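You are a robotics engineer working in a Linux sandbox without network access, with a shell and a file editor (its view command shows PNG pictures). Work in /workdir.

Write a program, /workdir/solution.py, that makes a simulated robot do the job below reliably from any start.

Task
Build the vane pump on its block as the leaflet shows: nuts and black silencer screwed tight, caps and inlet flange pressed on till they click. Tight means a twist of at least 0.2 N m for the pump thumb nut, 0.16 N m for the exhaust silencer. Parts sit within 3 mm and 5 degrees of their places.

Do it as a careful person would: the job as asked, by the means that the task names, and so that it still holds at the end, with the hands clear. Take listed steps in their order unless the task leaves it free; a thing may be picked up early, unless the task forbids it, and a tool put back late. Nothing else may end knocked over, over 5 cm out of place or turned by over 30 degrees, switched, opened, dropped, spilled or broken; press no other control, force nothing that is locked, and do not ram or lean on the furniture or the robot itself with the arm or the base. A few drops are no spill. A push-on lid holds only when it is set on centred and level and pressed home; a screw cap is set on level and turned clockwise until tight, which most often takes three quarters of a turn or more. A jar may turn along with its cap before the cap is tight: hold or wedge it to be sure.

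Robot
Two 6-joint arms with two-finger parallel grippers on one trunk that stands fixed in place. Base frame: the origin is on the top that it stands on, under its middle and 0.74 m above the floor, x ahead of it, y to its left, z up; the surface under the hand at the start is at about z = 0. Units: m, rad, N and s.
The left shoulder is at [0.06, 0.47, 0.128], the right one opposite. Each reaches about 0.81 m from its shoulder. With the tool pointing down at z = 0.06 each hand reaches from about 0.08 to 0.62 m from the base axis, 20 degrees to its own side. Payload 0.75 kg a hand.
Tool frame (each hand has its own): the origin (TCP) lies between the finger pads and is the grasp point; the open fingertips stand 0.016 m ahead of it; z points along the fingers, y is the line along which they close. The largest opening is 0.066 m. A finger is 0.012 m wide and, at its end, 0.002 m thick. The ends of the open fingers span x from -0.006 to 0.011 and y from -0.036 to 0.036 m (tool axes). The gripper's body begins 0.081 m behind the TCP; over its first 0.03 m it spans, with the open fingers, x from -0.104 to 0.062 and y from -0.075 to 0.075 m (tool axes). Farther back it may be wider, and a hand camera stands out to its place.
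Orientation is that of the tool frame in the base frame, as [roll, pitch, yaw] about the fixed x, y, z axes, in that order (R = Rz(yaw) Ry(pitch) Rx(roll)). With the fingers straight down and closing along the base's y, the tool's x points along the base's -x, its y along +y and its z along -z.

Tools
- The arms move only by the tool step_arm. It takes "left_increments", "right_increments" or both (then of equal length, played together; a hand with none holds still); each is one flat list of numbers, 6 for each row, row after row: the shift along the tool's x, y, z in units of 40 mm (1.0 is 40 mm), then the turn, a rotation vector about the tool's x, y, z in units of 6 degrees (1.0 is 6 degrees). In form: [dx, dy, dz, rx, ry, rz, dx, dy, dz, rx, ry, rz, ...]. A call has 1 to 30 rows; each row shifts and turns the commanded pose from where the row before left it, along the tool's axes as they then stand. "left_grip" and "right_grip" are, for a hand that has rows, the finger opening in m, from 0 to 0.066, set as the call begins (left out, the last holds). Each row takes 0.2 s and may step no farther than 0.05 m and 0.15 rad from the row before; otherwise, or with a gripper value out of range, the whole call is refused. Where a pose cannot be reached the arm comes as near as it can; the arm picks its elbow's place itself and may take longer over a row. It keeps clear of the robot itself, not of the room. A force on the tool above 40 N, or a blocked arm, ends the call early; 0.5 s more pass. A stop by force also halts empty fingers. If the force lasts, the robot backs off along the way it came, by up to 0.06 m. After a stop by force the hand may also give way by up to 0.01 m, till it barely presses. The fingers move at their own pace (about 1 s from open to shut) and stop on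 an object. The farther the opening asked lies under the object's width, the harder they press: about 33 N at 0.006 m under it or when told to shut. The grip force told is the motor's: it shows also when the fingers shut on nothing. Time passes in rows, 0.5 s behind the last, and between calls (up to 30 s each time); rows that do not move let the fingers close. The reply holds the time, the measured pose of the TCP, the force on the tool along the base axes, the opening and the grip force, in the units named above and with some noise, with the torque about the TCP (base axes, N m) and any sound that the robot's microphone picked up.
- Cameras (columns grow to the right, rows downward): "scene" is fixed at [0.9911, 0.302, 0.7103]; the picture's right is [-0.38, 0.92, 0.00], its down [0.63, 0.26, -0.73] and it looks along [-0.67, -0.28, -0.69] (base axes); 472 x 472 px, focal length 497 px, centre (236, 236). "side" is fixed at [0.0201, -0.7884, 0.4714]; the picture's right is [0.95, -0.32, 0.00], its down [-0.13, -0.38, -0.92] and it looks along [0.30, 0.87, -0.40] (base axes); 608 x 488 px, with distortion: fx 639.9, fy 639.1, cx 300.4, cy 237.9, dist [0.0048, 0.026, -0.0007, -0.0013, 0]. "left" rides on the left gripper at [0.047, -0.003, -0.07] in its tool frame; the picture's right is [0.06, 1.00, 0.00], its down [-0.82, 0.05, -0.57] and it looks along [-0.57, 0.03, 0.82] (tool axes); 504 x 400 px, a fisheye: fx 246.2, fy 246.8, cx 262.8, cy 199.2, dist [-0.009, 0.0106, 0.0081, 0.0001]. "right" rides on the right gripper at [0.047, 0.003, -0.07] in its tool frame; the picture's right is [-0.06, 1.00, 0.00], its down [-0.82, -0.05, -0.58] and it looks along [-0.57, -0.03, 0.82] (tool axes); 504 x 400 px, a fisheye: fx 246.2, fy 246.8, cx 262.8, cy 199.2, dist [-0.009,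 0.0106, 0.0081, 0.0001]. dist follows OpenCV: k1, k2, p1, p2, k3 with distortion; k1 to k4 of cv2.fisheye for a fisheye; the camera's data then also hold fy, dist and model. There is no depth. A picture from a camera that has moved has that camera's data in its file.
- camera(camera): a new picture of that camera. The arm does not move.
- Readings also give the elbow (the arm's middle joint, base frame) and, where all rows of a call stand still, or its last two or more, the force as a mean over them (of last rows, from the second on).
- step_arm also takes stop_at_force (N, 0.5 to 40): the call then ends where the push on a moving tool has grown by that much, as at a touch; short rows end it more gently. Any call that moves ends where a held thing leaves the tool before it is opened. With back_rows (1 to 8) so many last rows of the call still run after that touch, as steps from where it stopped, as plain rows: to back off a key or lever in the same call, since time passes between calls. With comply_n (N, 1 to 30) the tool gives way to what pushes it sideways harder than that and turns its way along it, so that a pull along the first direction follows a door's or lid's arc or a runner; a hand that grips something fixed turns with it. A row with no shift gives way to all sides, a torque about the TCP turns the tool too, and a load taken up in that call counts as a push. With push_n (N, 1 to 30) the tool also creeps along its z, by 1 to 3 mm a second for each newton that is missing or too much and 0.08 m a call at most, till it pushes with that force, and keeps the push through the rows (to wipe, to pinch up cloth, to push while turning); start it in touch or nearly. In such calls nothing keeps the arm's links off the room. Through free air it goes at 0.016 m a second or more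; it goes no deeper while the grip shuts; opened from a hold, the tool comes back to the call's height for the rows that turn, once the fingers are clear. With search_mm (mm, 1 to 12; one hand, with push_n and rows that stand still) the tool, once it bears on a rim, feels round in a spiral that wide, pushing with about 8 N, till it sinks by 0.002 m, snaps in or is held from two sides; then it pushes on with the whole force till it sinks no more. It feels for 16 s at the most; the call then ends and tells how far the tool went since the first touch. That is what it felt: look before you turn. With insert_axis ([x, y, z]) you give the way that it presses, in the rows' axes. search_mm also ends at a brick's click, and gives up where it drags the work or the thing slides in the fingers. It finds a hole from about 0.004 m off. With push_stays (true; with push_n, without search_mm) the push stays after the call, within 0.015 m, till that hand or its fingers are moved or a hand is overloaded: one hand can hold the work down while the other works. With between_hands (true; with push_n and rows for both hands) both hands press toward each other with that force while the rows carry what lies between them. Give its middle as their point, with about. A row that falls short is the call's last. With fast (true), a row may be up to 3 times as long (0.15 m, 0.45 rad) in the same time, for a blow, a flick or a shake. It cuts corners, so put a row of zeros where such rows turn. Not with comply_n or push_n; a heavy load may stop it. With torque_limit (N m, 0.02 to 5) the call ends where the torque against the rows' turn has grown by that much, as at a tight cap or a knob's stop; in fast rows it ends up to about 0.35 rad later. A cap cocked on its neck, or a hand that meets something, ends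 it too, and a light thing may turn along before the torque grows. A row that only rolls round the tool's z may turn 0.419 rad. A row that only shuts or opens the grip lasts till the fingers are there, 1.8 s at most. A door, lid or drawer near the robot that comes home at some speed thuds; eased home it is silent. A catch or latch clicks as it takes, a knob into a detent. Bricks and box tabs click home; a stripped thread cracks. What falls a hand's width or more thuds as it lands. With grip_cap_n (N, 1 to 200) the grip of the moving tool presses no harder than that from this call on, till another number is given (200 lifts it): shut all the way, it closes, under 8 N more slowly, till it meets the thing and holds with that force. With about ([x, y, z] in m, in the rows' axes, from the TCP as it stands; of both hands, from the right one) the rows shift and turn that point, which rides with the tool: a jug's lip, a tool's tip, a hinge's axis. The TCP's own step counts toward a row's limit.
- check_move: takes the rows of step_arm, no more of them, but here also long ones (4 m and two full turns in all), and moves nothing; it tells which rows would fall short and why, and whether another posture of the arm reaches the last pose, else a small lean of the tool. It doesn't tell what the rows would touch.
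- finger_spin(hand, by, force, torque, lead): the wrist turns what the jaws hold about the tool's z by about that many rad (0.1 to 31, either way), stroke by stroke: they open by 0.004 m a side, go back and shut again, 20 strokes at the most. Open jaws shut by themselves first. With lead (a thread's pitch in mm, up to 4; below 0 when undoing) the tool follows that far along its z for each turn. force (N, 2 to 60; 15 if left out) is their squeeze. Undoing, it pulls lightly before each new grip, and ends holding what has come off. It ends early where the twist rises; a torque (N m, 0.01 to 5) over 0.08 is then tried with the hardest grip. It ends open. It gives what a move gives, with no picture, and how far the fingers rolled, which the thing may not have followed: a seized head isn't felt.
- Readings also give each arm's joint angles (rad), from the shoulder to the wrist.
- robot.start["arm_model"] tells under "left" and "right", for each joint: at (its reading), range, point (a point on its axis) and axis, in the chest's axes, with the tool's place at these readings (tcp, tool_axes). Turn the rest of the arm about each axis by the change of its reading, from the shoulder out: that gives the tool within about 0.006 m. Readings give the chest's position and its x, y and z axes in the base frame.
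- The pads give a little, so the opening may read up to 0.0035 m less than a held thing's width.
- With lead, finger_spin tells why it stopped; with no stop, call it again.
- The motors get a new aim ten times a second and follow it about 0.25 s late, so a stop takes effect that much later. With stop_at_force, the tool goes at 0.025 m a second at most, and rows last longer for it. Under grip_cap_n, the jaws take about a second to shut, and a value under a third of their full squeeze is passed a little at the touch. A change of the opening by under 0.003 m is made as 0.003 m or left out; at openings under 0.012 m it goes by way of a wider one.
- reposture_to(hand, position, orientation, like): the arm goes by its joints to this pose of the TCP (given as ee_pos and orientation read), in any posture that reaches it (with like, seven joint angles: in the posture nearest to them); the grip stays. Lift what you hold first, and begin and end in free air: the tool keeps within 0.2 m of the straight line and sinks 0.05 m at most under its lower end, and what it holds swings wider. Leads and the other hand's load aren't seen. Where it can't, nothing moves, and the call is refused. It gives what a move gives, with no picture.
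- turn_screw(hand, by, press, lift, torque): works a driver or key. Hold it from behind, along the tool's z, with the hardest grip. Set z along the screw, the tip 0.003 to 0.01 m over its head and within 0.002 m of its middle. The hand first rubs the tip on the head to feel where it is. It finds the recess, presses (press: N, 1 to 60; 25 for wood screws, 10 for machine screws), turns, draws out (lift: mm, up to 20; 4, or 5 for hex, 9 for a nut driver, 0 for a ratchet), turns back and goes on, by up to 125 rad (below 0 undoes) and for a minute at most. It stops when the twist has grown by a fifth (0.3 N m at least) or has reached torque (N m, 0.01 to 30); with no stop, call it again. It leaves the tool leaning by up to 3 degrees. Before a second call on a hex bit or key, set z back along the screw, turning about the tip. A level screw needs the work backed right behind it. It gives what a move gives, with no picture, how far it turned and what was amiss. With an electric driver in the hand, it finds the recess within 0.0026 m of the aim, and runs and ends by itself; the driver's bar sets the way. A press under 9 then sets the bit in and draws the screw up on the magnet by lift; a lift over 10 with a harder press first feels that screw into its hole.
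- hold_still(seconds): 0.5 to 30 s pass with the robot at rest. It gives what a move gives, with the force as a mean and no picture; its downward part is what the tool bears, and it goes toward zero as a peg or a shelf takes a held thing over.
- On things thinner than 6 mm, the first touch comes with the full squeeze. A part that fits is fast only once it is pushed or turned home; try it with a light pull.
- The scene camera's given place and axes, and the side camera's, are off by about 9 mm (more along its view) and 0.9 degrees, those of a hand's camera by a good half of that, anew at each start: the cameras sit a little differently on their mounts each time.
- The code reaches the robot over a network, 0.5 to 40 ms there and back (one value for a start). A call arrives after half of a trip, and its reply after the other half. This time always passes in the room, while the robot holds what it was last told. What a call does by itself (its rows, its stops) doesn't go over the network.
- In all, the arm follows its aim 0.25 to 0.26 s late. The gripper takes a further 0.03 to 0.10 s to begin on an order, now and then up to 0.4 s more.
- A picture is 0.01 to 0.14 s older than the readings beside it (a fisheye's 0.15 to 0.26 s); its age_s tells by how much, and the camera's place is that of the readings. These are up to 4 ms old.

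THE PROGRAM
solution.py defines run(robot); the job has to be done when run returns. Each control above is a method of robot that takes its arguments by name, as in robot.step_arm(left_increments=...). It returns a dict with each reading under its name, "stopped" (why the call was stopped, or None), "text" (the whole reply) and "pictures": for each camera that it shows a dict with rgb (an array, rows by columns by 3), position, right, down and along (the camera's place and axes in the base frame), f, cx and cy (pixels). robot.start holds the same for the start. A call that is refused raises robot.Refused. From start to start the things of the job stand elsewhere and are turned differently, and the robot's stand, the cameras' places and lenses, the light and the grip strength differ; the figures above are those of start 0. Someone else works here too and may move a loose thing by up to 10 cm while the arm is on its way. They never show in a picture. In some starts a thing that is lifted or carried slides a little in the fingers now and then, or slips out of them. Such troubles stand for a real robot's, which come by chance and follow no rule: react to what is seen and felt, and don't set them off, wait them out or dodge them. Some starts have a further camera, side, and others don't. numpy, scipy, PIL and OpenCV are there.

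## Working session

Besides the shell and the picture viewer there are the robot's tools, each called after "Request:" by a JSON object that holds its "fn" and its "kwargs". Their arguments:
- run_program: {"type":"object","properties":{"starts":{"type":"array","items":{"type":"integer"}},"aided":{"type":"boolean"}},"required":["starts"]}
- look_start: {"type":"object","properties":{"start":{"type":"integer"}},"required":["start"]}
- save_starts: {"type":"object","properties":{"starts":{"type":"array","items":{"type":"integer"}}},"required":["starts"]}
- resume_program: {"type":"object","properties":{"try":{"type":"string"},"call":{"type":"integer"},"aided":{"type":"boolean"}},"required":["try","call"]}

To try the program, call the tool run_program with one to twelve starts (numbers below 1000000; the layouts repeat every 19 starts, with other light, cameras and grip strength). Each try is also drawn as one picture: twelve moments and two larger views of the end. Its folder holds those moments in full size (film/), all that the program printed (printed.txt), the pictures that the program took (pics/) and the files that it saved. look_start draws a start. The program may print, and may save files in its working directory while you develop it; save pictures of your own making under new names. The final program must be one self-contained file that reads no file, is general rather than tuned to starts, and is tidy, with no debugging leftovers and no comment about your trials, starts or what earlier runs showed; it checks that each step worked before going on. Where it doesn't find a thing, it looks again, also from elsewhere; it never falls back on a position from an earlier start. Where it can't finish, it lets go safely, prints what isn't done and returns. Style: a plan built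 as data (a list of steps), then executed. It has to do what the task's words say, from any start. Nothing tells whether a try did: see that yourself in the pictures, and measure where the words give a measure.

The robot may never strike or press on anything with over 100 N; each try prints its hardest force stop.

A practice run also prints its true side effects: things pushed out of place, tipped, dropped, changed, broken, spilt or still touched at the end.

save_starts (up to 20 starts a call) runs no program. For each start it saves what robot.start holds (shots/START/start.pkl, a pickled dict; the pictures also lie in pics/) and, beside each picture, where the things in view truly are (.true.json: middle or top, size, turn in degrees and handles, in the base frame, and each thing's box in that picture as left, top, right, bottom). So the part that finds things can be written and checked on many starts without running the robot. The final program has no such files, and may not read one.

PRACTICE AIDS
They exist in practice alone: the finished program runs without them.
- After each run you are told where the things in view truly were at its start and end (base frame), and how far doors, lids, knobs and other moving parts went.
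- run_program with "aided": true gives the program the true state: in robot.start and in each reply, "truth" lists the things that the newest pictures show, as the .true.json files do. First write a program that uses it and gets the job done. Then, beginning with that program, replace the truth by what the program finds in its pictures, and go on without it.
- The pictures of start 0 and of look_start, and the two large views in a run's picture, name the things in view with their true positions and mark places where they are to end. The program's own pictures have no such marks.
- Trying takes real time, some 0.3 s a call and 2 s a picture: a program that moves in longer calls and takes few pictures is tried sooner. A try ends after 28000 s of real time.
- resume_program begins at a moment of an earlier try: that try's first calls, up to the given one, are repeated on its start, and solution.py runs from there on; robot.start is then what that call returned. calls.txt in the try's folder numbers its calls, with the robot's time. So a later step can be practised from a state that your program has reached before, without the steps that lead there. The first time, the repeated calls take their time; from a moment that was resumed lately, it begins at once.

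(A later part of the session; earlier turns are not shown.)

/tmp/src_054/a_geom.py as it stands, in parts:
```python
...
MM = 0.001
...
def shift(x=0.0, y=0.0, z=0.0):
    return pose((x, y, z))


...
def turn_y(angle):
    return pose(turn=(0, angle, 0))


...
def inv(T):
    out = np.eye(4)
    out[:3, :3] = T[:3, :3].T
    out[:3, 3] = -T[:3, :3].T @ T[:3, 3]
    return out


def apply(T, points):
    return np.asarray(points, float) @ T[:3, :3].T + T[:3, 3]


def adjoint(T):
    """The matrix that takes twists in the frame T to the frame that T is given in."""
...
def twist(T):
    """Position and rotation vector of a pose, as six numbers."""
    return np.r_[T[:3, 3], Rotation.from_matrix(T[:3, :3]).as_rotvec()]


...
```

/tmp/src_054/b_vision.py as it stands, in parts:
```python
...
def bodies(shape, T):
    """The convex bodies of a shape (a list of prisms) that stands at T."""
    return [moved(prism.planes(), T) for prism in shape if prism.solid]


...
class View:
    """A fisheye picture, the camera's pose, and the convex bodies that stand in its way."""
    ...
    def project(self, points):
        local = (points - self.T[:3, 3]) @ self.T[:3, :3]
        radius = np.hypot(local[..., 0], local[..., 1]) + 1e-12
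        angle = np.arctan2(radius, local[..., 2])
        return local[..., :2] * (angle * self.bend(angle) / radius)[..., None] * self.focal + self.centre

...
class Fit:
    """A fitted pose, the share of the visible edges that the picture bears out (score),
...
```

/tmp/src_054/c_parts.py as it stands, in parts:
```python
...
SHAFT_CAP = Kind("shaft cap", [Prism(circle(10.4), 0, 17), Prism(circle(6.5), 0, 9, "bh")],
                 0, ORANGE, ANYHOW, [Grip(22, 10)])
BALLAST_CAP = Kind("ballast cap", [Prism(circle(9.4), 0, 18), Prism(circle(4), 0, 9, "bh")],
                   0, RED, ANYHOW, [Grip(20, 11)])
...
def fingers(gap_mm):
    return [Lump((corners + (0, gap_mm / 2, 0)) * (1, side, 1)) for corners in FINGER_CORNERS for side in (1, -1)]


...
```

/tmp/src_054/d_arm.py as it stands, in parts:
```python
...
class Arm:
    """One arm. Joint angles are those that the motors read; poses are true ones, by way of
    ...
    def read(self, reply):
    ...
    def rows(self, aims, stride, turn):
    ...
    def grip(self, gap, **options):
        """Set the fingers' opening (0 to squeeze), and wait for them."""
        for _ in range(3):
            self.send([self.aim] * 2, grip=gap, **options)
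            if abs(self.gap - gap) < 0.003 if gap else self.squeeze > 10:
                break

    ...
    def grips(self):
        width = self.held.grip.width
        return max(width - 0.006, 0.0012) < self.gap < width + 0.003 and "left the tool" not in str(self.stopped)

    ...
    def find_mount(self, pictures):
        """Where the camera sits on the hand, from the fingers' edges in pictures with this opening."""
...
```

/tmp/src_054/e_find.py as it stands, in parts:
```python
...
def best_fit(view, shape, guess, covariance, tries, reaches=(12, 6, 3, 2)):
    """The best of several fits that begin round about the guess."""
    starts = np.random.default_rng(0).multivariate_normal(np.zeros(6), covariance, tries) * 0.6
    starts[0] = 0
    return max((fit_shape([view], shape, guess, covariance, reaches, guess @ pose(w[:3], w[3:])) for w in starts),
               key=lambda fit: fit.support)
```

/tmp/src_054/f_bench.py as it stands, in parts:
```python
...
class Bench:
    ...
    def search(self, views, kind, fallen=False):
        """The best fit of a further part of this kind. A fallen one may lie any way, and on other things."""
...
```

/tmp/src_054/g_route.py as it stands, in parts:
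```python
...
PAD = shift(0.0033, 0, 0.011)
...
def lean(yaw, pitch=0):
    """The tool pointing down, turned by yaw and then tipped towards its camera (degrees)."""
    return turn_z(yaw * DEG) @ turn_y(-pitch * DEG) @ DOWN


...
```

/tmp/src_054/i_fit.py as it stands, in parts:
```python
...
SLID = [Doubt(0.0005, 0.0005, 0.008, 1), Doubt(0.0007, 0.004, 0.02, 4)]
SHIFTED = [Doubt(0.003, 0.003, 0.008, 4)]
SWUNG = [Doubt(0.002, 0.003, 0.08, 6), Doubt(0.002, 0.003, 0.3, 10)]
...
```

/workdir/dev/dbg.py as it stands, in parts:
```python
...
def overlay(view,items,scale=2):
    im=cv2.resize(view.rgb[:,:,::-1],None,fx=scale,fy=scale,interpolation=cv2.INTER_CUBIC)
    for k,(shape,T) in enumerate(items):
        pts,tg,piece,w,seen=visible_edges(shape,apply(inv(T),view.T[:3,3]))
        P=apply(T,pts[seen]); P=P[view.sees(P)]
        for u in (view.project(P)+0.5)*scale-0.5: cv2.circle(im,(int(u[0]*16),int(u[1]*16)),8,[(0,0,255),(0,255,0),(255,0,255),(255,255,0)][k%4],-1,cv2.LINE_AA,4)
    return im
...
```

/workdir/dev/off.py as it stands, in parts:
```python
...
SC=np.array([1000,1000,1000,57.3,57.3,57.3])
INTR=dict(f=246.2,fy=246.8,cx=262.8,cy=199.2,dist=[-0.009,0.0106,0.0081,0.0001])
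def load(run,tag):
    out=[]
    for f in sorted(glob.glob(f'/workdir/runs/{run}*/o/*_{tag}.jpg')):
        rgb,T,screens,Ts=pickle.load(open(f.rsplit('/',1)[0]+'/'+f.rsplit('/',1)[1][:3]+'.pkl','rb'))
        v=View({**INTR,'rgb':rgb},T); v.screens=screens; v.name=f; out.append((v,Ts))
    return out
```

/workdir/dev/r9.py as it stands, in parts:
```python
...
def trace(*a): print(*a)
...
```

View /workdir/v/a.png

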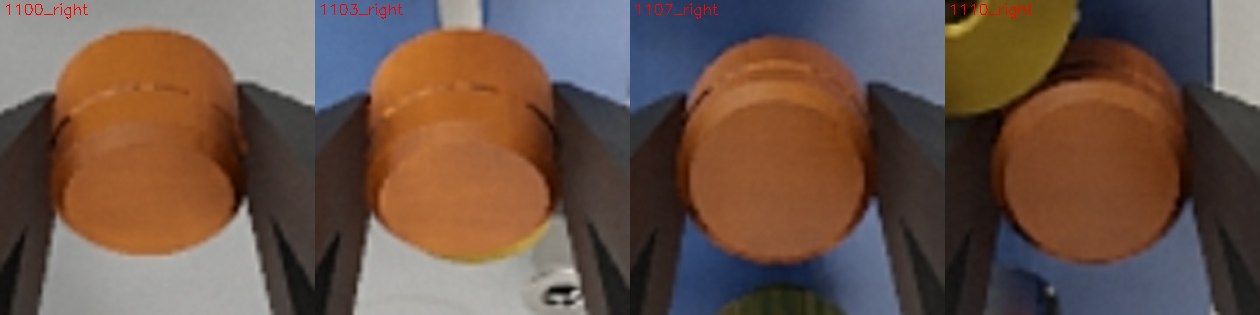

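```bash
cd /workdir; cat src/g_route.py
```

```text
# ---------------------------------------------------------------- choosing grips and ways

CRUISE = 0.19
STEEPEST = 58
PAD = shift(0.0033, 0, 0.011)
Grasp = namedtuple("Grasp", "cost tool grip gap")
Leg = namedtuple("Leg", "arm take give target")


def lean(yaw, pitch=0):
    """The tool pointing down, turned by yaw and then tipped towards its camera (degrees)."""
    return turn_z(yaw * DEG) @ turn_y(-pitch * DEG) @ DOWN


def slant(tool):
    return np.arccos(np.clip(-tool[2, 2], -1, 1))


def raised(T, by):
    return shift(z=by) @ T


def backed(tool, by):
    """The tool drawn up and back, but not along the line on which its fingers close."""
    return shift(*by * unit((0, 0, 1) - tool[2, 1] * tool[:3, 1])) @ tool


def at_height(T, z):
    return raised(T, z - T[2, 3])


def swung(T, axis, angle):
    """A pose turned about the upright through a point."""
    return shift(*axis[:2]) @ turn_z(angle) @ shift(*-axis[:2]) @ T


def tips(tool):
    return apply(tool, FINGER_CORNERS[0][:4] * MM)


def tips_on(point, tool):
    """The tool, turned as it is, with the middle between its fingertips on a point."""
    return shift(*point - apply(tool, (PAD[0, 3], 0, 0.016))) @ tool


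@lru_cache(None)
def holds(kind, grip):
    """The poses of the tool in a part's frame for this grip. In each, the fingertips
    stay off the table however the part may lie."""
    found = []
    upwards = [np.array([0, 0, 1.0])] + [rest[2, :3] * (s, s, 1) for rest in kind.rests for s in (1, -1)]
    pitches = [0] if grip.endwise and not kind.period else np.r_[-4, 4, np.arange(-180, 180, 7.5)]
    pitches = [pitch for pitch in pitches if abs(pitch) < 35 or not grip.hooked]
    for yaw, pitch, roll in product(grip.sides, pitches, (90, -90) if grip.endwise else (0,)):
        G = shift(*grip.middle) @ turn_x(roll * DEG) @ lean(yaw, pitch) @ inv(PAD) @ shift(-grip.aside)
        for up in upwards:
            if abs(up @ G[:3, 1]) < 0.1 and up @ G[:3, 2] < -np.cos(STEEPEST * DEG):
                heights = kind.solid.points @ up
                floor = heights.min() + min(2.5 * MM, np.ptp(heights) / 3)
                G = shift(*up * max(floor - (tips(G) @ up).min(), 0)) @ G
        if grip.hooked or hand(round(grip.width / MM) + 3).apart(kind.solid, inv(G)) > 0:
            found.append(G)
    return found


def strain(arm, tool):
    """What a pose costs for slant, stretch and nearness to the joints' ends (inf if out of reach)."""
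    q = arm.joints(tool)
    if (q < LOWEST).any() or (q > HIGHEST).any():
        return np.inf
    return (0.3 * (slant(tool) / (35 * DEG)) ** 2 + 3 * max(1 - q[2], 0) ** 2 + 0.1 * q[3] ** 2
            + 0.01 * q[5] ** 2 + 2 * max(abs(q[5]) - 2.5, 0) ** 2 + 3 * max(q[4] - 1.9, 0, 0.5 - q[4]) ** 2)


def in_reach(arm, tool):
    """The pose, tipped outward as little as is needed to reach it with a bent elbow."""
    outward = unit((tool[:3, 3] - arm.chain.shoulder) * [1, 1, 0])
    for angle in np.arange(0, 45, 2.5) * DEG:
        tipped = pose(tool[:3, 3], np.cross(outward, (0, 0, angle))) @ shift(*-tool[:3, 3]) @ tool
        if arm.joints(tipped)[2] > 0.7:
            return tipped
    return tool


def column(arm, T, top):
    """Joint angles straight up from T to the height of `top`."""
    heights = np.linspace(T[2, 3], top[2, 3], int(abs(top[2, 3] - T[2, 3]) / 0.03) + 2)[1:]
    return [arm.joints(in_reach(arm, at_height(T, z))) for z in heights if z > T[2, 3]]


class Router:
    """Chooses the arm, the grip and, where one grip won't do, stops on the table on a part's way."""
    LEG = 1.0

    def __init__(self, bench, arms):
        self.bench, self.arms = bench, arms
        self.barred = []

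    def room(self, tool, gap, but=None, leeway=0):
        """The least gap between the hand and anything else, as if all but the table gave way by `leeway`."""
        solid = hand(round(gap / MM))
        return min(self.bench.room(solid, tool, but) + leeway, 2 * lowest(solid, tool))

    def grasp(self, arm, grip, tool, but=None, leeway=0):
        """The cost of coming down to this pose, and the opening to do it with."""
        back = backed(tool, 0.05)
        above = [backed(tool, 0.02), in_reach(arm, back), in_reach(arm, at_height(back, CRUISE))]
        best = Grasp(np.inf, tool, grip, 0)
        if not all(arm.reaches(T) for T in above) or not arm.reaches(raised(tool, 0.025)):
            return best
        worry = sum(weight for other, T, weight in self.barred
                    if other is arm and norm(twist(inv(T) @ tool) / ROW) < 1.5)
        shut = self.room(tool, grip.width, but, leeway)
        for extra, gap in zip((0, 0.15, 1.5), grip.openings) if shut > MM else ():
            if worry + extra + 0.15 > best.cost:
                break
            room = min(shut, self.room(tool, gap, but, leeway))
            if room > MM:
                room = min(room, *(self.room(T, gap, but, leeway) for T in above))
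            if room > MM and worry + extra + (2.5 * MM / room) ** 2 < best.cost:
                best = Grasp(worry + extra + (2.5 * MM / room) ** 2, tool, grip, gap)
        return best

    def options(self, part, T, grips, steepest=STEEPEST, leeway=0):
        """For each arm and hold, the best grasp of the part if it were at T."""
        kind, found = part.kind, {}
        spins = [turn_z(a) for a in np.arange(0, 6.28, kind.period or 15 * DEG)]
        for index, (grip, G) in enumerate((grip, G) for grip in grips for G in holds(kind, grip)):
            tools = [tool for tool in (T @ spin @ G for spin in spins)
                     if abs(tool[2, 1]) < (0.75 if kind.period or leeway else 0.15) and slant(tool) < steepest * DEG]
            for arm in self.arms:
                best = Grasp(8.0, None, grip, 0)
                costs = [strain(arm, tool) + 0.4 * (slant(tool) / (steepest * DEG)) ** 2 + 8 * tool[2, 1] ** 2
                         for tool in tools]
                for cost, tool in sorted(zip(costs, tools), key=lambda pair: pair[0]):
                    if cost + 0.05 > best.cost:
                        break
                    grasp = self.grasp(arm, grip, tool, part, leeway)
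                    best = min(best, grasp._replace(cost=cost + grasp.cost), key=lambda grasp: grasp.cost)
                if best.tool is not None:
                    found[arm, index] = best
        return found

    def stops(self, part, rests):
        """Poses for a part, in these rests, on free spots of the table that are handy for both arms."""
        kind, spots = part.kind, []
        probe = Solid([Prism(circle(kind.solid.radius / MM + 25, step=6), 0, 60)])
        grid = [(x, y) for x in np.arange(0.12, 0.5, 0.02) for y in np.arange(-0.4, 0.41, 0.02)]
        for spot in sorted(grid, key=lambda spot: np.hypot(spot[0] - SHOULDER[0], abs(spot[1]) + SHOULDER[1])):
            if (len(spots) < 8 and all(norm(np.subtract(spot, other)) > 0.09 for other in spots)
                    and self.bench.room(probe, shift(*spot), part) > 0):
                spots.append(spot)
        return [shift(*spot) @ turn_z(yaw) @ rest for spot in spots for rest in rests
                for yaw in np.arange(0, (kind.period or 0.1) if abs(rest[2, 2]) > 0.9 else 6.28, 45 * DEG)]

    def leg(self, taking, giving, target):
        """The cheapest leg that joins these options, with its cost."""
        shared = [(self.LEG + taking[key].cost + giving[key].cost, Leg(key[0], taking[key], giving[key], target))
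                  for key in taking if key in giving]
        return min(shared, key=lambda pair: pair[0], default=(np.inf, None))

    def route(self, part, target, steepest):
        """The legs that take a part to the target, to be held there at no more than this slant."""
        kind = part.kind
        start, goal = self.options(part, part.T, kind.grips), self.options(part, target, kind.grips[:1], steepest)
        if not start or not goal:
            return None
        cost, last = self.leg(start, goal, target)
        best = (cost, [last] if last else None)
        if cost < 2 * self.LEG + 1:
            return best[1]
        rests = [rest for rest in kind.rests if rest[2, 2] > (0.9 if part.T[2, 2] > 0.9 else -0.9)]
        stops = [(T, self.options(part, T, kind.grips)) for T in self.stops(part, rests)]
        reached = [(0.0, [], start)]
        for _ in range(3):
            further = []
            for T, options in stops:
                ways = [(so_far, legs, *self.leg(taking, options, T)) for so_far, legs, taking in reached]
                so_far, legs, cost, leg = min(ways, key=lambda way: way[0] + way[2], default=(np.inf, 0, 0, 0))
                if so_far + cost + self.LEG < best[0]:
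                    further.append((so_far + cost, legs + [leg], options))
                    rest, last = self.leg(options, goal, target)
                    if so_far + cost + rest < best[0]:
                        best = (so_far + cost + rest, legs + [leg, last])
            reached = further
        return best[1]

    def lift(self, part, leeway=0):
        """The best way to just pick a part up, as a leg that ends anywhere."""
        options = self.options(part, part.T, [*part.kind.grips, *part.kind.spares], leeway=leeway)
        arm, index = min(options, key=lambda key: options[key].cost, default=(None, None))
        return arm and Leg(arm, options[arm, index], None, None)

    def hinders(self, other, part):
        """Whether the fingers could get at the part if this other one were gone."""
        self.bench.loose.remove(other)
        freed = self.options(part, part.T, part.kind.grips)
        self.bench.loose.append(other)
        return bool(freed)

    def unblock(self, part):
        """What to put elsewhere when a part has no route, and its leg: a neighbour that is in the way,
        else the part itself, if need be with the fingers brushing what is beside it."""
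        neighbours = sorted(self.bench.loose, key=lambda other: norm(other.middle() - part.middle()))[1:4]
        hemmed_in = not self.options(part, part.T, part.kind.grips)
        tries = [(other, 0) for other in neighbours if hemmed_in and self.hinders(other, part)]
        for thing, leeway in tries + [(part, 0), (part, 0.0015), (part, 0.003)]:
            leg = self.lift(thing, leeway)
            if leg:
                return thing, leg
        return part, None
```

```bash
cd /workdir; cat src/b_vision.py | sed -n 1,330p; cat src/e_find.py | head -30
```

```text
# ---------------------------------------------------------------- shapes

def rounded(hx, hy, radii=0.0, at=(0, 0), step=1.5):
    """Points and outward normals round a rectangle with rounded corners (all in mm)."""
    radii = np.broadcast_to(radii, 4)
    signs = np.array([(1, 1), (-1, 1), (-1, -1), (1, -1)])
    centres = signs * ([hx, hy] - radii[:, None])
    rows = []
    for k in range(4):
        count = int(round(radii[k] * np.pi / 2 / min(step, 0.4 * radii[k] + 1e-9)))
        for a in (k + (np.arange(count) + 0.5) / max(count, 1)) * np.pi / 2:
            n = np.array([np.cos(a), np.sin(a)])
            rows.append(np.r_[centres[k] + radii[k] * n, n])
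        n = np.array([np.cos((k + 1) * np.pi / 2), np.sin((k + 1) * np.pi / 2)])
        a, b = centres[k] + radii[k] * n, centres[(k + 1) % 4] + radii[(k + 1) % 4] * n
        count = int(round(norm(b - a) / step))
        rows += [np.r_[a + (b - a) * (i + 0.5) / count, n] for i in range(count)]
    return (np.array(rows) + [*at, 0, 0]) * [MM, MM, 1, 1]


def circle(radius, at=(0, 0), step=1.5):
    return rounded(radius, radius, radius, at, step)


def flatted(radius, half_x, at=(0, 0)):
    """A circle with two flats at x = +-half_x (mm)."""
    rows = circle(radius, step=0.8)
    flat = np.abs(rows[:, 0]) > half_x * MM
    side = np.sign(rows[flat, 0])
    rows[flat, 0], rows[flat, 2], rows[flat, 3] = side * half_x * MM, side, 0
    return rows + [at[0] * MM, at[1] * MM, 0, 0]


class Prism:
    """A convex outline drawn up from z0 to z1 (mm). `edges` names those that show in a
    picture: t(op rim), b(ottom rim), s(ides' silhouette); h makes it a hole's mouth."""
    DIRECTIONS = np.array([(np.cos(a), np.sin(a)) for a in np.arange(24) * np.pi / 12])

    def __init__(self, outline, z0, z1, edges="tbs", weight=1.0):
        self.outline, self.z0, self.z1 = outline, z0 * MM, z1 * MM
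        self.edges, self.weight = edges, weight
        self.support = (outline[:, :2] @ self.DIRECTIONS.T).max(0)
        self.solid = "h" not in edges and z1 > z0
        self.levels = np.linspace(self.z0, self.z1, max(int((z1 - z0) / 1.5), 1) + 2)[1:-1]

    def lines(self, eye):
        """Runs of edge points, each with its tangents, that face an eye at this place."""
        xy, n = self.outline[:, :2], self.outline[:, 2:]
        facing = ((eye[:2] - xy) * n).sum(1)
        tangents = np.c_[-n[:, 1], n[:, 0], np.zeros(len(n))]
        runs = []
        for name, z, open_to_eye in (("t", self.z1, eye[2] > self.z1), ("b", self.z0, eye[2] < self.z0)):
            if name in self.edges:
                seen = np.full(len(xy), open_to_eye) | ((facing > 0) & self.solid)
                runs.append((np.c_[xy, np.full(len(xy), z)], tangents, seen))
        if "s" in self.edges:
            before = np.roll(facing, 1)
            for i in (np.argmax((before > 0) & (facing <= 0)), np.argmax((before < 0) & (facing > 0))):
                corner = self.corner(i, facing)
                count = len(self.levels)
                runs.append((np.c_[np.tile(corner, (count, 1)), self.levels], np.tile([0., 0, 1], (count, 1)),
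                             np.full(count, facing.max() > 0)))
        return runs

    def corner(self, i, facing):
        """Where the outline turns away from the eye, between its points i - 1 and i."""
        a, b = self.outline[i - 1], self.outline[i]
        if a[2:] @ b[2:] < 0.7:
            return np.linalg.solve([a[2:], b[2:]], [a[:2] @ a[2:], b[:2] @ b[2:]])
        share = np.clip(facing[i - 1] / (facing[i - 1] - facing[i] + 1e-12), 0, 1)
        return a[:2] + (b[:2] - a[:2]) * share

    def placed(self, T):
        """This prism, standing upright on another, at T."""
        R = about_z(yaw_of(T))[:2, :2]
        outline = np.c_[self.outline[:, :2] @ R.T + T[:2, 3], self.outline[:, 2:] @ R.T]
        return Prism(outline, (self.z0 + T[2, 3]) / MM, (self.z1 + T[2, 3]) / MM, self.edges.replace("b", ""))

    def planes(self):
        normals = np.r_[np.c_[self.DIRECTIONS, np.zeros(24)], [[0, 0, 1], [0, 0, -1]]]
        return normals, np.r_[self.support, self.z1, -self.z0]

    def skin(self):
        """Points on the rims, and on the sides of a slim prism."""
        count = int((self.z1 - self.z0) / 0.006) + 2 if np.ptp(self.outline[:, 1]) < 0.05 else 2
        rim = self.outline[::2, :2]
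        return np.concatenate([np.c_[rim, np.full(len(rim), z)] for z in np.linspace(self.z0, self.z1, count)])


class Lump:
    """The convex body round some corners (mm), with no edges to look for."""
    solid = True

    def __init__(self, corners):
        self.hull = ConvexHull(np.asarray(corners) * MM)
        self.equations = np.unique(self.hull.equations.round(6), axis=0)

    def lines(self, eye):
        return []

    def planes(self):
        return self.equations[:, :3], -self.equations[:, 3]

    def skin(self):
        pairs = {tuple(sorted(face[[k - 1, k]])) for face in self.hull.simplices for k in range(3)}
        ends = [self.hull.points[list(pair)] for pair in pairs]
        return np.concatenate([np.linspace(a, b, int(norm(b - a) / 0.02) + 2) for a, b in ends])


class Wire:
    """A straight edge from a to b (mm)."""
    solid = False

    def __init__(self, a, b, count=16, weight=1.0):
        self.weight = weight
        self.points = (np.array(a) + np.outer((np.arange(count) + 0.5) / count, np.subtract(b, a))) * MM
        self.tangents = np.tile(unit(np.subtract(b, a)), (count, 1))

    def lines(self, eye):
        return [(self.points, self.tangents, np.full(len(self.points), True))]


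class Solid:
    """A shape's convex bodies and points on them, for telling how near two things come."""
    FAR = 0.02

    def __init__(self, shape):
        normals, offsets = zip(*(prism.planes() for prism in shape if prism.solid))
        self.normals, self.offsets = np.concatenate(normals), np.concatenate(offsets)
        self.first = np.cumsum([0] + [len(body) for body in offsets[:-1]])
        self.points = np.unique(np.concatenate([prism.skin() for prism in shape if prism.solid]), axis=0)
        self.low, self.high = self.points.min(0), self.points.max(0)
        self.middle = (self.low + self.high) / 2
        self.radius = norm(self.points - self.middle).max()

    def distance(self, points):
        near = points[((points > self.low - self.FAR) & (points < self.high + self.FAR)).all(1)]
        if not len(near):
            return self.FAR
        return min(np.maximum.reduceat(near @ self.normals.T - self.offsets, self.first, 1).min(), self.FAR)

    def apart(self, other, T):
        """The gap to another solid that stands at T in this one's frame, up to FAR."""
        middle = apply(T, other.middle)
        if norm(middle - np.clip(middle, self.low, self.high)) > other.radius + self.FAR:
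            return self.FAR
        return min(self.distance(apply(T, other.points)), other.distance(apply(inv(T), self.points)))


def lowest(solid, T):
    return apply(T, solid.points)[:, 2].min()


def hidden(planes, eye, points, margin):
    """Which points a convex body (normals, offsets), grown by the margin, hides from the eye."""
    normals, offsets = planes
    room = offsets + margin - normals @ eye
    pace = (points - eye) @ normals.T
    at = room / np.where(np.abs(pace) < 1e-12, 1e-12, pace)
    enter = np.where(pace < 0, at, 0).max(1)
    leave = np.where(pace >= 0, at, 1).min(1)
    return enter < np.minimum(leave, 1)


def moved(planes, T):
    normals = planes[0] @ T[:3, :3].T
    return normals, planes[1] + normals @ T[:3, 3]


def bodies(shape, T):
    """The convex bodies of a shape (a list of prisms) that stands at T."""
    return [moved(prism.planes(), T) for prism in shape if prism.solid]


def visible_edges(shape, eye, run_length=4):
    """Edge points of a shape with tangents, the number of the short piece each belongs to,
    weights, and whether the shape itself leaves them in view."""
    columns, pieces = [], 0
    for index, prism in enumerate(shape):
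        for points, tangents, seen in prism.lines(eye):
            piece = np.arange(len(points)) * max(len(points) // run_length, 1) // len(points)
            columns.append((points, tangents, pieces + piece, np.full(len(points), prism.weight), seen,
                            np.full(len(points), index)))
            pieces += piece[-1] + 1
    points, tangents, piece, weight, seen, owner = (np.concatenate(c) for c in zip(*columns))
    for index, prism in enumerate(shape):
        if prism.solid:
            others = np.flatnonzero(seen & (owner != index))
            seen[others] = ~hidden(prism.planes(), eye, points[others], -0.25 * MM)
    return points, tangents, piece, weight, seen


# ---------------------------------------------------------------- pictures

class View:
    """A fisheye picture, the camera's pose, and the convex bodies that stand in its way."""

    def __init__(self, picture, T):
        self.rgb, self.T = picture["rgb"], T
        self.focal = np.array([picture["f"], picture["fy"]], float)
        self.centre = np.array([picture["cx"], picture["cy"]], float)
        self.dist = np.array(picture["dist"], float)
        self.image = cv2.GaussianBlur(self.rgb.astype(np.float32), (0, 0), 0.6)
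        self.screens, self.chart = [], None

    def bend(self, angle):
        a2, k = angle * angle, self.dist
        return 1 + a2 * (k[0] + a2 * (k[1] + a2 * (k[2] + a2 * k[3])))

    def project(self, points):
        local = (points - self.T[:3, 3]) @ self.T[:3, :3]
        radius = np.hypot(local[..., 0], local[..., 1]) + 1e-12
        angle = np.arctan2(radius, local[..., 2])
        return local[..., :2] * (angle * self.bend(angle) / radius)[..., None] * self.focal + self.centre

    def rays(self, pixels):
        flat = (np.asarray(pixels, float) - self.centre) / self.focal
        radius = norm(flat) + 1e-12
        angle = radius
        for _ in range(6):
            angle = radius / self.bend(angle)
        local = np.concatenate([flat * (np.sin(angle) / radius)[..., None], np.cos(angle)[..., None]], -1)
        return local @ self.T[:3, :3].T

    def on_level(self, pixels, z):
        """Where the rays through these pixels meet the level z."""
        rays = self.rays(pixels)
        return self.T[:3, 3] + rays * ((z - self.T[2, 3]) / np.minimum(rays[..., 2], -1e-6))[..., None]

    def inside(self, pixels, border=5):
        rows, columns = self.rgb.shape[:2]
        return ((pixels > border).all(-1) & (pixels < [columns - border, rows - border]).all(-1)
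                & (norm(pixels - self.centre) < 1.03 * self.focal[0]))

    def sees(self, points, margin=1.5 * MM):
        seen = self.inside(self.project(points))
        for screen in self.screens:
            seen[seen] = ~hidden(screen, self.T[:3, 3], points[seen], margin)
        return seen

    def sample(self, pixels, image=None):
        pixels = pixels.astype(np.float32)
        return cv2.remap(self.image if image is None else image, pixels[..., 0], pixels[..., 1],
                         cv2.INTER_CUBIC, borderMode=cv2.BORDER_REPLICATE)


class Edges:
    """How strong an edge the picture has across each visible piece of a shape's edges,
    at offsets of up to `reach` pixels from where the pose T puts them."""
    STEP = 0.5
    FAINT = 0.02

    def __init__(self, view, shape, T, reach):
        points, tangents, piece, weight, seen = visible_edges(shape, apply(inv(T), view.T[:3, 3]))
        self.share = 0.0
        self.offsets = np.arange(-reach, reach + 0.01, self.STEP)
        facing = seen.sum()
        seen[seen] = view.sees(apply(T, points[seen]))
        seen &= np.bincount(piece, seen)[piece] >= np.minimum(np.bincount(piece)[piece], 3)
        self.index = np.flatnonzero(seen)
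        self.count = 0
        if not seen.any():
            return
        self.share = seen.sum() / facing
        points, tangents = points[seen], tangents[seen]
        _, first, size = np.unique(piece[seen], return_index=True, return_counts=True)
        self.count, self.first, self.size = len(first), first, size
        self.pixels = view.project(apply(T, points))
        along = view.project(apply(T, points + 0.5 * MM * tangents)) - self.pixels
        self.normals = unit(np.c_[along[:, 1], -along[:, 0]])
        length = np.add.reduceat(norm(along) * 3, first)
        self.weight = weight[seen][first] * np.minimum(length / 6, 1)
        steps = np.r_[self.offsets[0] - self.STEP, self.offsets, self.offsets[-1] + self.STEP]
        profile = self.mean(view.sample(self.pixels[:, None] + self.normals[:, None] * steps[:, None]))
        self.slope = (profile[:, 2:] - profile[:, :-2]) / (2 * self.STEP) / (profile.mean((1, 2), keepdims=True) + 30)
        grey = self.slope.mean(-1)
        self.strength = np.sqrt(grey ** 2 + 2 * ((self.slope - grey[..., None]) ** 2).mean(-1))
        nudges = np.eye(6) * 1e-5
        rates = [((view.project(apply(T, points + d[:3] + np.cross(d[3:], points))) - self.pixels)
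                  * self.normals).sum(1) / 1e-5 for d in nudges]
        self.rates = self.mean(np.array(rates).T)

    def mean(self, values):
        return np.add.reduceat(values, self.first) / self.size.reshape(-1, *[1] * (values.ndim - 1))

    def peaks(self, keep=3):
        """Offsets and credit (0 to 1) of the strongest edges across each piece."""
        s = self.strength
        left, mid, right = s[:, :-2], s[:, 1:-1], s[:, 2:]
        height = np.where((mid >= left) & (mid > right), mid, 0)
        place = self.offsets[1:-1] + self.STEP * 0.5 * (right - left) / np.maximum(2 * mid - left - right, 1e-9)
        best = np.argsort(-height, 1)[:, :keep]
        height, place = np.take_along_axis(height, best, 1), np.take_along_axis(place, best, 1)
        credit = height ** 2 / (height ** 2 + self.FAINT ** 2) * np.sqrt(height / (height[:, :1] + 1e-9))
        return np.where(height > 0, place, 0), credit


class Fit:
    """A fitted pose, the share of the visible edges that the picture bears out (score),
    their weight in all (support), the share of edges in view, and the pose's covariance."""

    def __init__(self, T, score=0.0, support=0.0, share=0.0, covariance=None):
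        self.T, self.score, self.support, self.share, self.covariance = T, score, support, share, covariance


def fit_shape(views, shape, guess, spread, reaches=(6, 3, 2), start=None):
    """Move a shape from the guessed pose onto the edges in the views. `spread` tells how far
    off the guess may be: six standard deviations along and about the shape's axes, or a covariance."""
    spread = np.asarray(spread, float)
    prior = np.diag(spread ** -2.0) if spread.ndim == 1 else np.linalg.inv(spread)
    T = guess if start is None else start
    for reach in reaches:
        found = [e for e in (Edges(view, shape, T, reach + 1) for view in views) if e.count]
        if not found:
            return Fit(T)
        rates = np.concatenate([e.rates for e in found])
        weight = np.concatenate([e.weight for e in found])
        place, credit = (np.concatenate(c) for c in zip(*(e.peaks() for e in found)))
        away, move = twist(inv(guess) @ T), np.zeros(6)
        for width in np.geomspace(0.6 * reach, max(0.2 * reach, 0.5), 8):
            match = credit * np.exp(-0.5 * ((place - (rates @ move)[:, None]) / width) ** 2)
            belief = weight[:, None] * match * credit / (match.sum(1, keepdims=True) + 0.1) / (0.4 + width) ** 2
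            information = (rates.T * belief.sum(1)) @ rates + prior
            move = np.linalg.solve(information, rates.T @ (belief * place).sum(1) - prior @ away)
        T = T @ pose(move[:3], move[3:])
    agree = (credit * np.exp(-0.5 * ((place - (rates @ move)[:, None]) / 0.6) ** 2)).max(1)
    return Fit(T, (weight * agree).sum() / weight.sum(), (weight * agree).sum(),
               max(e.share for e in found), np.linalg.inv(information))




# ---------------------------------------------------------------- finding things on the table

SIGHT = 0.6


class Chart:
    """A view drawn to scale onto level planes, in a square round a centre, for matching outlines."""
    LEVEL = 0.006

    def __init__(self, view, centre, size, cell):
        self.view, self.cell, self.spectra = view, cell, {}
        self.count = fft.next_fast_len(int(size / cell))
        steps = (np.arange(self.count) - self.count // 2) * cell
        self.grid = np.stack(np.meshgrid(centre[0] + steps, centre[1] + steps, indexing="ij"), -1)

    def spectrum(self, level):
        """The transform of the edges on one level: their clearness, turned by twice their angle."""
        if level not in self.spectra:
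            points = np.dstack([self.grid, np.full(self.grid.shape[:2], level * self.LEVEL)])
            coarse = points[::4, ::4].reshape(-1, 3)
            seen = self.view.sees(coarse) & (norm(coarse - self.view.T[:3, 3]) < SIGHT)
            seen = cv2.resize(seen.reshape(len(points[::4]), -1).astype(np.float32), points.shape[:2]) > 0.9
            image = np.log(np.maximum(self.view.sample(self.view.project(points)), 0) + 30)
            slope = (cv2.Sobel(image, -1, 0, 1) + 1j * cv2.Sobel(image, -1, 1, 0)) / 8
            field = (slope ** 2).mean(-1) / ((np.abs(slope) ** 2).mean(-1) + Edges.FAINT ** 2) * seen
            self.spectra[level] = fft.fft2(gaussian_filter(field, 0.7).astype(np.complex64))
        return self.spectra[level]
```

```bash
cd /workdir; cat dev/mk.sh dev/build.py; cat dev/off.py | head -40; ls runs/*/trace.txt | wc -l; cat runs/061_start341/pics/1103_right.json
```

```text
#!/bin/bash
cd /workdir; python3 dev/build.py a,b,c,d,e,f,g,h,i,j,k,dev/dbg.py$1
import sys,glob,re
files=sys.argv[1].split(',')
out=''
for f in files:
    f=f if '/' in f else glob.glob(f'/workdir/src/{f}_*.py')[0]
    out+=open(f).read()
if len(sys.argv)>2:
    out=''.join(l for l in out.splitlines(True) if not l.rstrip().endswith('#DEV'))
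open('/workdir/solution.py','w').write(out)
compile(out,'solution.py','exec')
print(len(out.splitlines()),'lines')
import glob
for f in sorted(glob.glob('/workdir/src/[a-y]_*.py'))+['/workdir/dev/tools.py']: exec(open(f).read())
SC=np.array([1000,1000,1000,57.3,57.3,57.3])
INTR=dict(f=246.2,fy=246.8,cx=262.8,cy=199.2,dist=[-0.009,0.0106,0.0081,0.0001])
def load(run,tag):
    out=[]
    for f in sorted(glob.glob(f'/workdir/runs/{run}*/o/*_{tag}.jpg')):
        rgb,T,screens,Ts=pickle.load(open(f.rsplit('/',1)[0]+'/'+f.rsplit('/',1)[1][:3]+'.pkl','rb'))
        v=View({**INTR,'rgb':rgb},T); v.screens=screens; v.name=f; out.append((v,Ts))
    return out
71
{"position": [0.2907, -0.014, 0.2147], "right": [-0.9983, 0.0574, -0.0035], "down": [0.0369, 0.6866, 0.7261], "along": [0.044, 0.7249, -0.6875], "f": 246.2, "cx": 262.8, "cy": 199.2, "fy": 246.8, "dist": [-0.009, 0.0106, 0.0081, 0.0001], "model": "fisheye", "age_s": 0.225}
```

```bash
cd /workdir; cat > dev/h1.py <<'E'
exec(open('dev/off.py').read())
import json
np.set_printoptions(precision=2,suppress=True)
def pic(n,side='right',run='061_start341'):
    j=json.load(open(f'runs/{run}/pics/{n:03d}_{side}.json')); j['rgb']=cv2.imread(f'runs/{run}/pics/{n:03d}_{side}.png')[:,:,::-1].copy(); return j
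class A: pass
a=A(); a.side='right'; a.gap=0.066
Arm.find_mount(a,[pic(n) for n in (34,44,56)])
kind=SHAFT_CAP; grip=kind.grips[0]
tool=lean(0,-11.5)
G=shift(*grip.middle)@lean(0,-11.5)@inv(PAD)
held=inv(G)
ims=[]
for n in (1100,1103,1107,1110):
    v=View(pic(n),tool@a.mount); v.screens=bodies(fingers(round(grip.width/MM)+2.6),tool)
    guess=held
    to_own = adjoint(inv(guess) @ PAD @ turn_y(np.arctan2(-tool[2, 0], -tool[2, 2])))
    fit = Fit(tool @ guess, support=-np.inf)
    for aside, down, swing, tries in (SHIFTED+SWUNG if n==1100 else SLID+SHIFTED+SWUNG):
        doubt = to_own @ np.diag(np.array([aside, 0.0004, down, 0.008, swing, 0.012]) ** 2) @ to_own.T
        reaches = (14, 8, 4, 2, 2) if tries > 1 else (3, 2, 2)
        f = best_fit(v, kind.shape, tool @ guess, doubt, tries, reaches)
        print(n,round(f.support,1),round(f.score,2),twist(inv(PAD)@inv(tool)@f.T@inv(held)@PAD)*SC)
        if f.support > 1.08 * fit.support + 0.7: fit=f
        ims.append(overlay(v,[(kind.shape,f.T)],3)[130*3:220*3,220*3:310*3])
    if n==1100: ims+=[ims[-1]*0]*2
    held=inv(tool)@fit.T
cv2.imwrite('v/a.png',np.vstack([np.hstack(ims[i:i+5]) for i in range(0,len(ims),5)]))
E
python3 dev/h1.py
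```

```text
1100 10.6 0.56 [ 2.91  0.18 -3.81 -0.05  0.09 -0.01]
1100 10.2 0.55 [ 2.66  0.16 -3.47 -0.07  1.9  -0.02]
1100 11.8 0.59 [-0.21  0.2   0.54 -0.08 13.36 -0.02]
1103 7.8 0.41 [ 0.   -0.   -0.17 -0.07  0.11 -0.01]
1103 9.0 0.47 [ 0.26  0.03 -0.79 -0.04  0.43 -0.01]
1103 8.9 0.47 [ 0.32  0.02 -0.9  -0.04  0.09 -0.01]
1103 8.5 0.6 [ 3.01  0.19 -6.22  0.03 -8.19  0.03]
1103 12.8 0.64 [-1.54  0.13  3.06 -0.02 12.39  0.01]
1107 8.2 0.41 [ 0.13 -0.3  -0.01 -0.05 -0.05  0.  ]
1107 9.8 0.49 [-1.83 -0.35  2.25 -0.01  0.34  0.  ]
1107 10.8 0.54 [-2.29 -0.3   2.85  0.01  0.14 -0.01]
1107 11.5 0.57 [-2.61 -0.12  3.4  -0.07  0.94  0.02]
1107 15.0 0.79 [-0.63 -0.3   0.44 -0.13 -7.49  0.03]
1110 15.1 0.79 [-0.09  0.06 -0.06 -0.05  0.   -0.  ]
1110 15.3 0.81 [-0.08  0.06 -0.08 -0.03 -0.   -0.  ]
1110 15.1 0.79 [-0.1   0.06 -0.05 -0.04 -0.01 -0.  ]
1110 15.2 0.8 [-0.06  0.05 -0.11 -0.03  0.04 -0.  ]
1110 15.3 0.8 [-0.09  0.05 -0.07 -0.04 -0.01 -0.  ]
```

View /workdir/v/a.png

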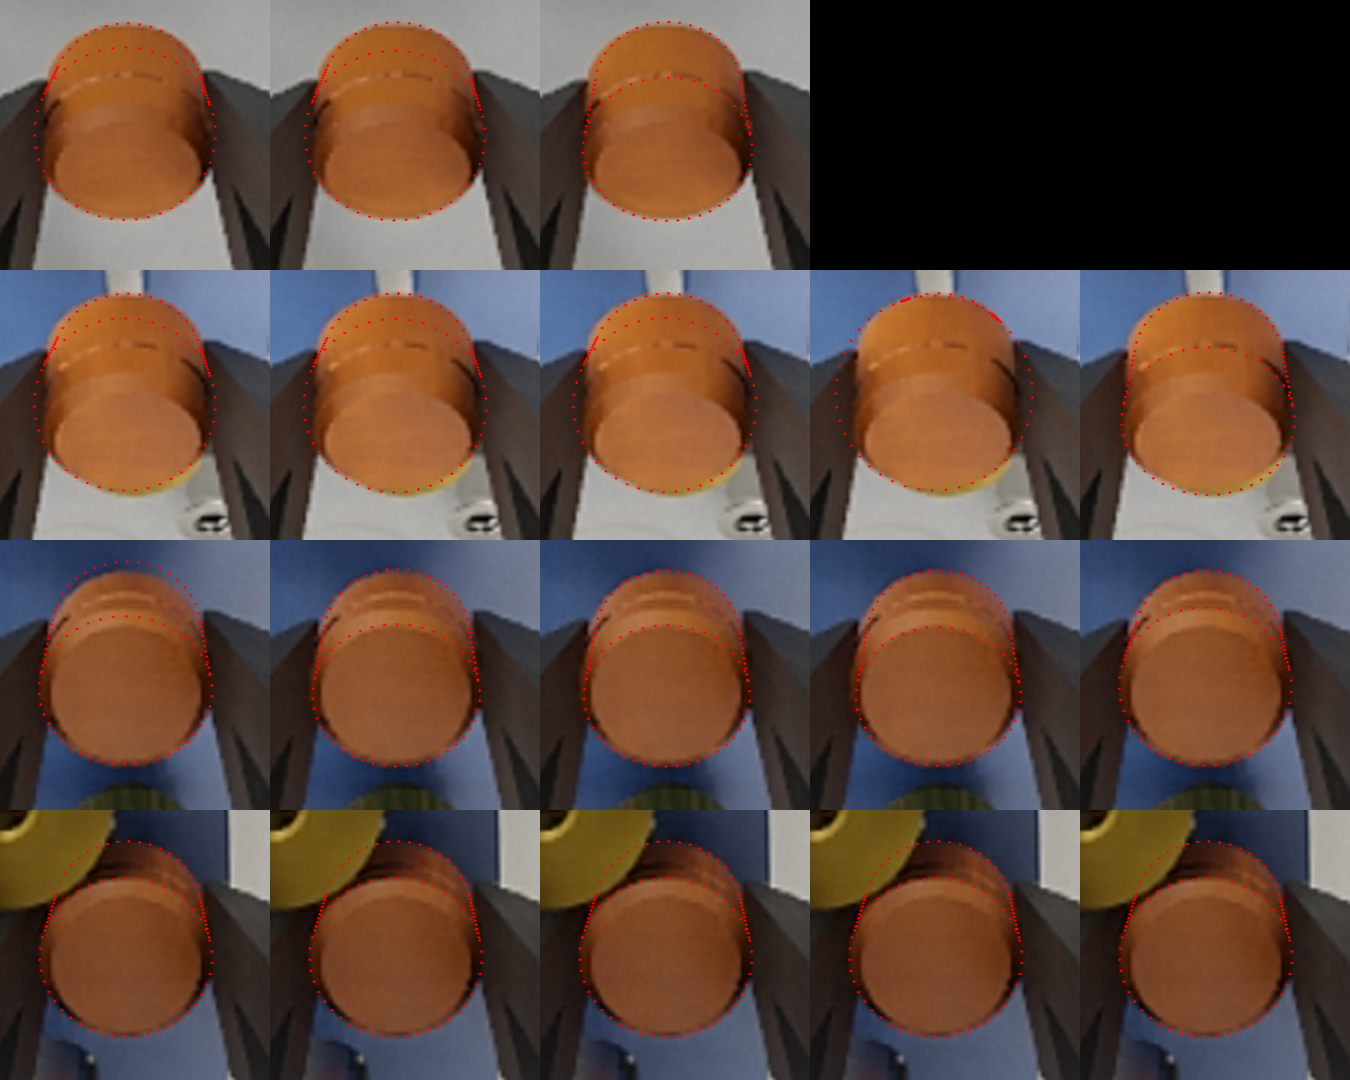

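```bash
cd /workdir; cat > dev/h2.py <<'E'
import glob,re,collections,numpy as np
D=collections.defaultdict(list)
for f in sorted(glob.glob('runs/0[45]*/trace.txt')):
    step=None; kind=None
    for l in open(f):
        if '=====' in l: step=l.split('=====')[1].strip()
        m=re.search(r'route (.*?) [\[\(]',l)
        if m: kind=m.group(1)
        m=re.search(r'\] held (\S+) (\S+) (\S+) (\S+) \[(.*?)\] (\d+)',l)
        if m and kind:
            v=[float(x) for x in m.group(5).split()]
            D[kind].append((float(m.group(3)),v[0],v[2],v[4],f.split('/')[1],int(m.group(6))))
for k,v in D.items():
    a=np.array([x[:4] for x in v])
    print(f'{k:18s} n={len(a):4d} score med {np.median(a[:,0]):.2f} p10 {np.percentile(a[:,0],10):.2f} |swing|>3: {(abs(a[:,3])>3).sum()} >6: {(abs(a[:,3])>6).sum()}',[(x[4],x[5],x[3]) for x in v if abs(x[3])>6][:6])
E
python3 dev/h2.py
```

```text
tall rotor         n= 120 score med 0.74 p10 0.57 |swing|>3: 3 >6: 3 [('042_start253', 3, 6.81), ('042_start253', 6, -22.44), ('042_start253', 8, 13.65)]
tall stator        n= 112 score med 0.75 p10 0.64 |swing|>3: 2 >6: 0 []
brown vane         n= 284 score med 0.83 p10 0.00 |swing|>3: 10 >6: 5 [('040_start244', 38, 11.1), ('042_start247', 25, 21.81), ('042_start247', 26, -20.67), ('045_start312', 48, 18.79), ('045_start312', 51, -18.16)]
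dividing plate     n= 118 score med 0.82 p10 0.77 |swing|>3: 0 >6: 0 []
short rotor        n= 119 score med 0.77 p10 0.66 |swing|>3: 0 >6: 0 []
short stator       n= 127 score med 0.75 p10 0.65 |swing|>3: 0 >6: 0 []
black vane         n= 288 score med 0.75 p10 0.63 |swing|>3: 13 >6: 6 [('042_start248', 104, 11.5), ('042_start252', 89, 7.29), ('045_start308', 110, 12.34), ('045_start308', 120, 8.7), ('045_start308', 122, -14.85), ('046_start310', 42, 9.22)]
end plate          n= 120 score med 0.87 p10 0.83 |swing|>3: 3 >6: 2 [('042_start250', 125, -6.6), ('042_start250', 127, -6.28)]
pump thumb nut     n= 296 score med 0.84 p10 0.77 |swing|>3: 1 >6: 0 []
exhaust silencer   n= 212 score med 0.76 p10 0.67 |swing|>3: 3 >6: 0 []
shaft cap          n= 120 score med 0.69 p10 0.61 |swing|>3: 3 >6: 0 []
ballast cap        n= 110 score med 0.73 p10 0.67 |swing|>3: 4 >6: 1 [('040_start246', 226, 6.79)]
inlet flange       n= 110 score med 0.61 p10 0.55 |swing|>3: 5 >6: 1 [('042_start253', 277, 6.04)]
```

```bash
cd /workdir; cat > dev/h3.py <<'E'
exec(open('dev/off.py').read())
import re,collections,sys
def held_notes(pattern='0[345]*',tags=('held',)):
    D=collections.defaultdict(list)
    for f in sorted(glob.glob(f'runs/{pattern}/trace.txt')):
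        kind=None
        for l in open(f):
            m=re.search(r'route (.*?) [\[\(]',l)
            if m: kind=m.group(1)
            m=re.search(r'\] (held|refit) .*\] (\d+)$',l.strip())
            if m and kind and m.group(1) in tags: D[kind].append((f.rsplit('/',1)[0],int(m.group(2))))
    return D
def view_of(run,n):
    rgb,T,screens,Ts=pickle.load(open(f'{run}/o/{n:03d}.pkl','rb'))
    v=View({**INTR,'rgb':rgb},T); v.screens=screens; v.name=(run,n); return v,Ts[0]
def tile(v,kind,T,shape=None,half=36,sc=3,draw=True):
    c=v.project(apply(T,kind.solid.middle)).astype(int)
    im=overlay(v,[(shape or kind.shape,T)] if draw else [],sc)
    im=cv2.copyMakeBorder(im,300,300,300,300,0)
    return im[300+(c[1]-half)*sc:300+(c[1]+half)*sc,300+(c[0]-half)*sc:300+(c[0]+half)*sc]
if __name__=='__main__':
    D=held_notes(); rows=[]
    for kind in (SHAFT_CAP,BALLAST_CAP):
        L=D[kind.name]; L=L[::len(L)//12][:12]
        vs=[view_of(*x) for x in L]
        for part in (vs[:6],vs[6:]):
            rows.append(np.hstack([tile(v,kind,T,draw=False) for v,T in part]))
        rows.append(np.hstack([tile(v,kind,T) for v,T in vs[6:]]))
    cv2.imwrite('v/a.png',np.vstack(rows))
E
python3 dev/h3.py
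```

```text
(no output)
```

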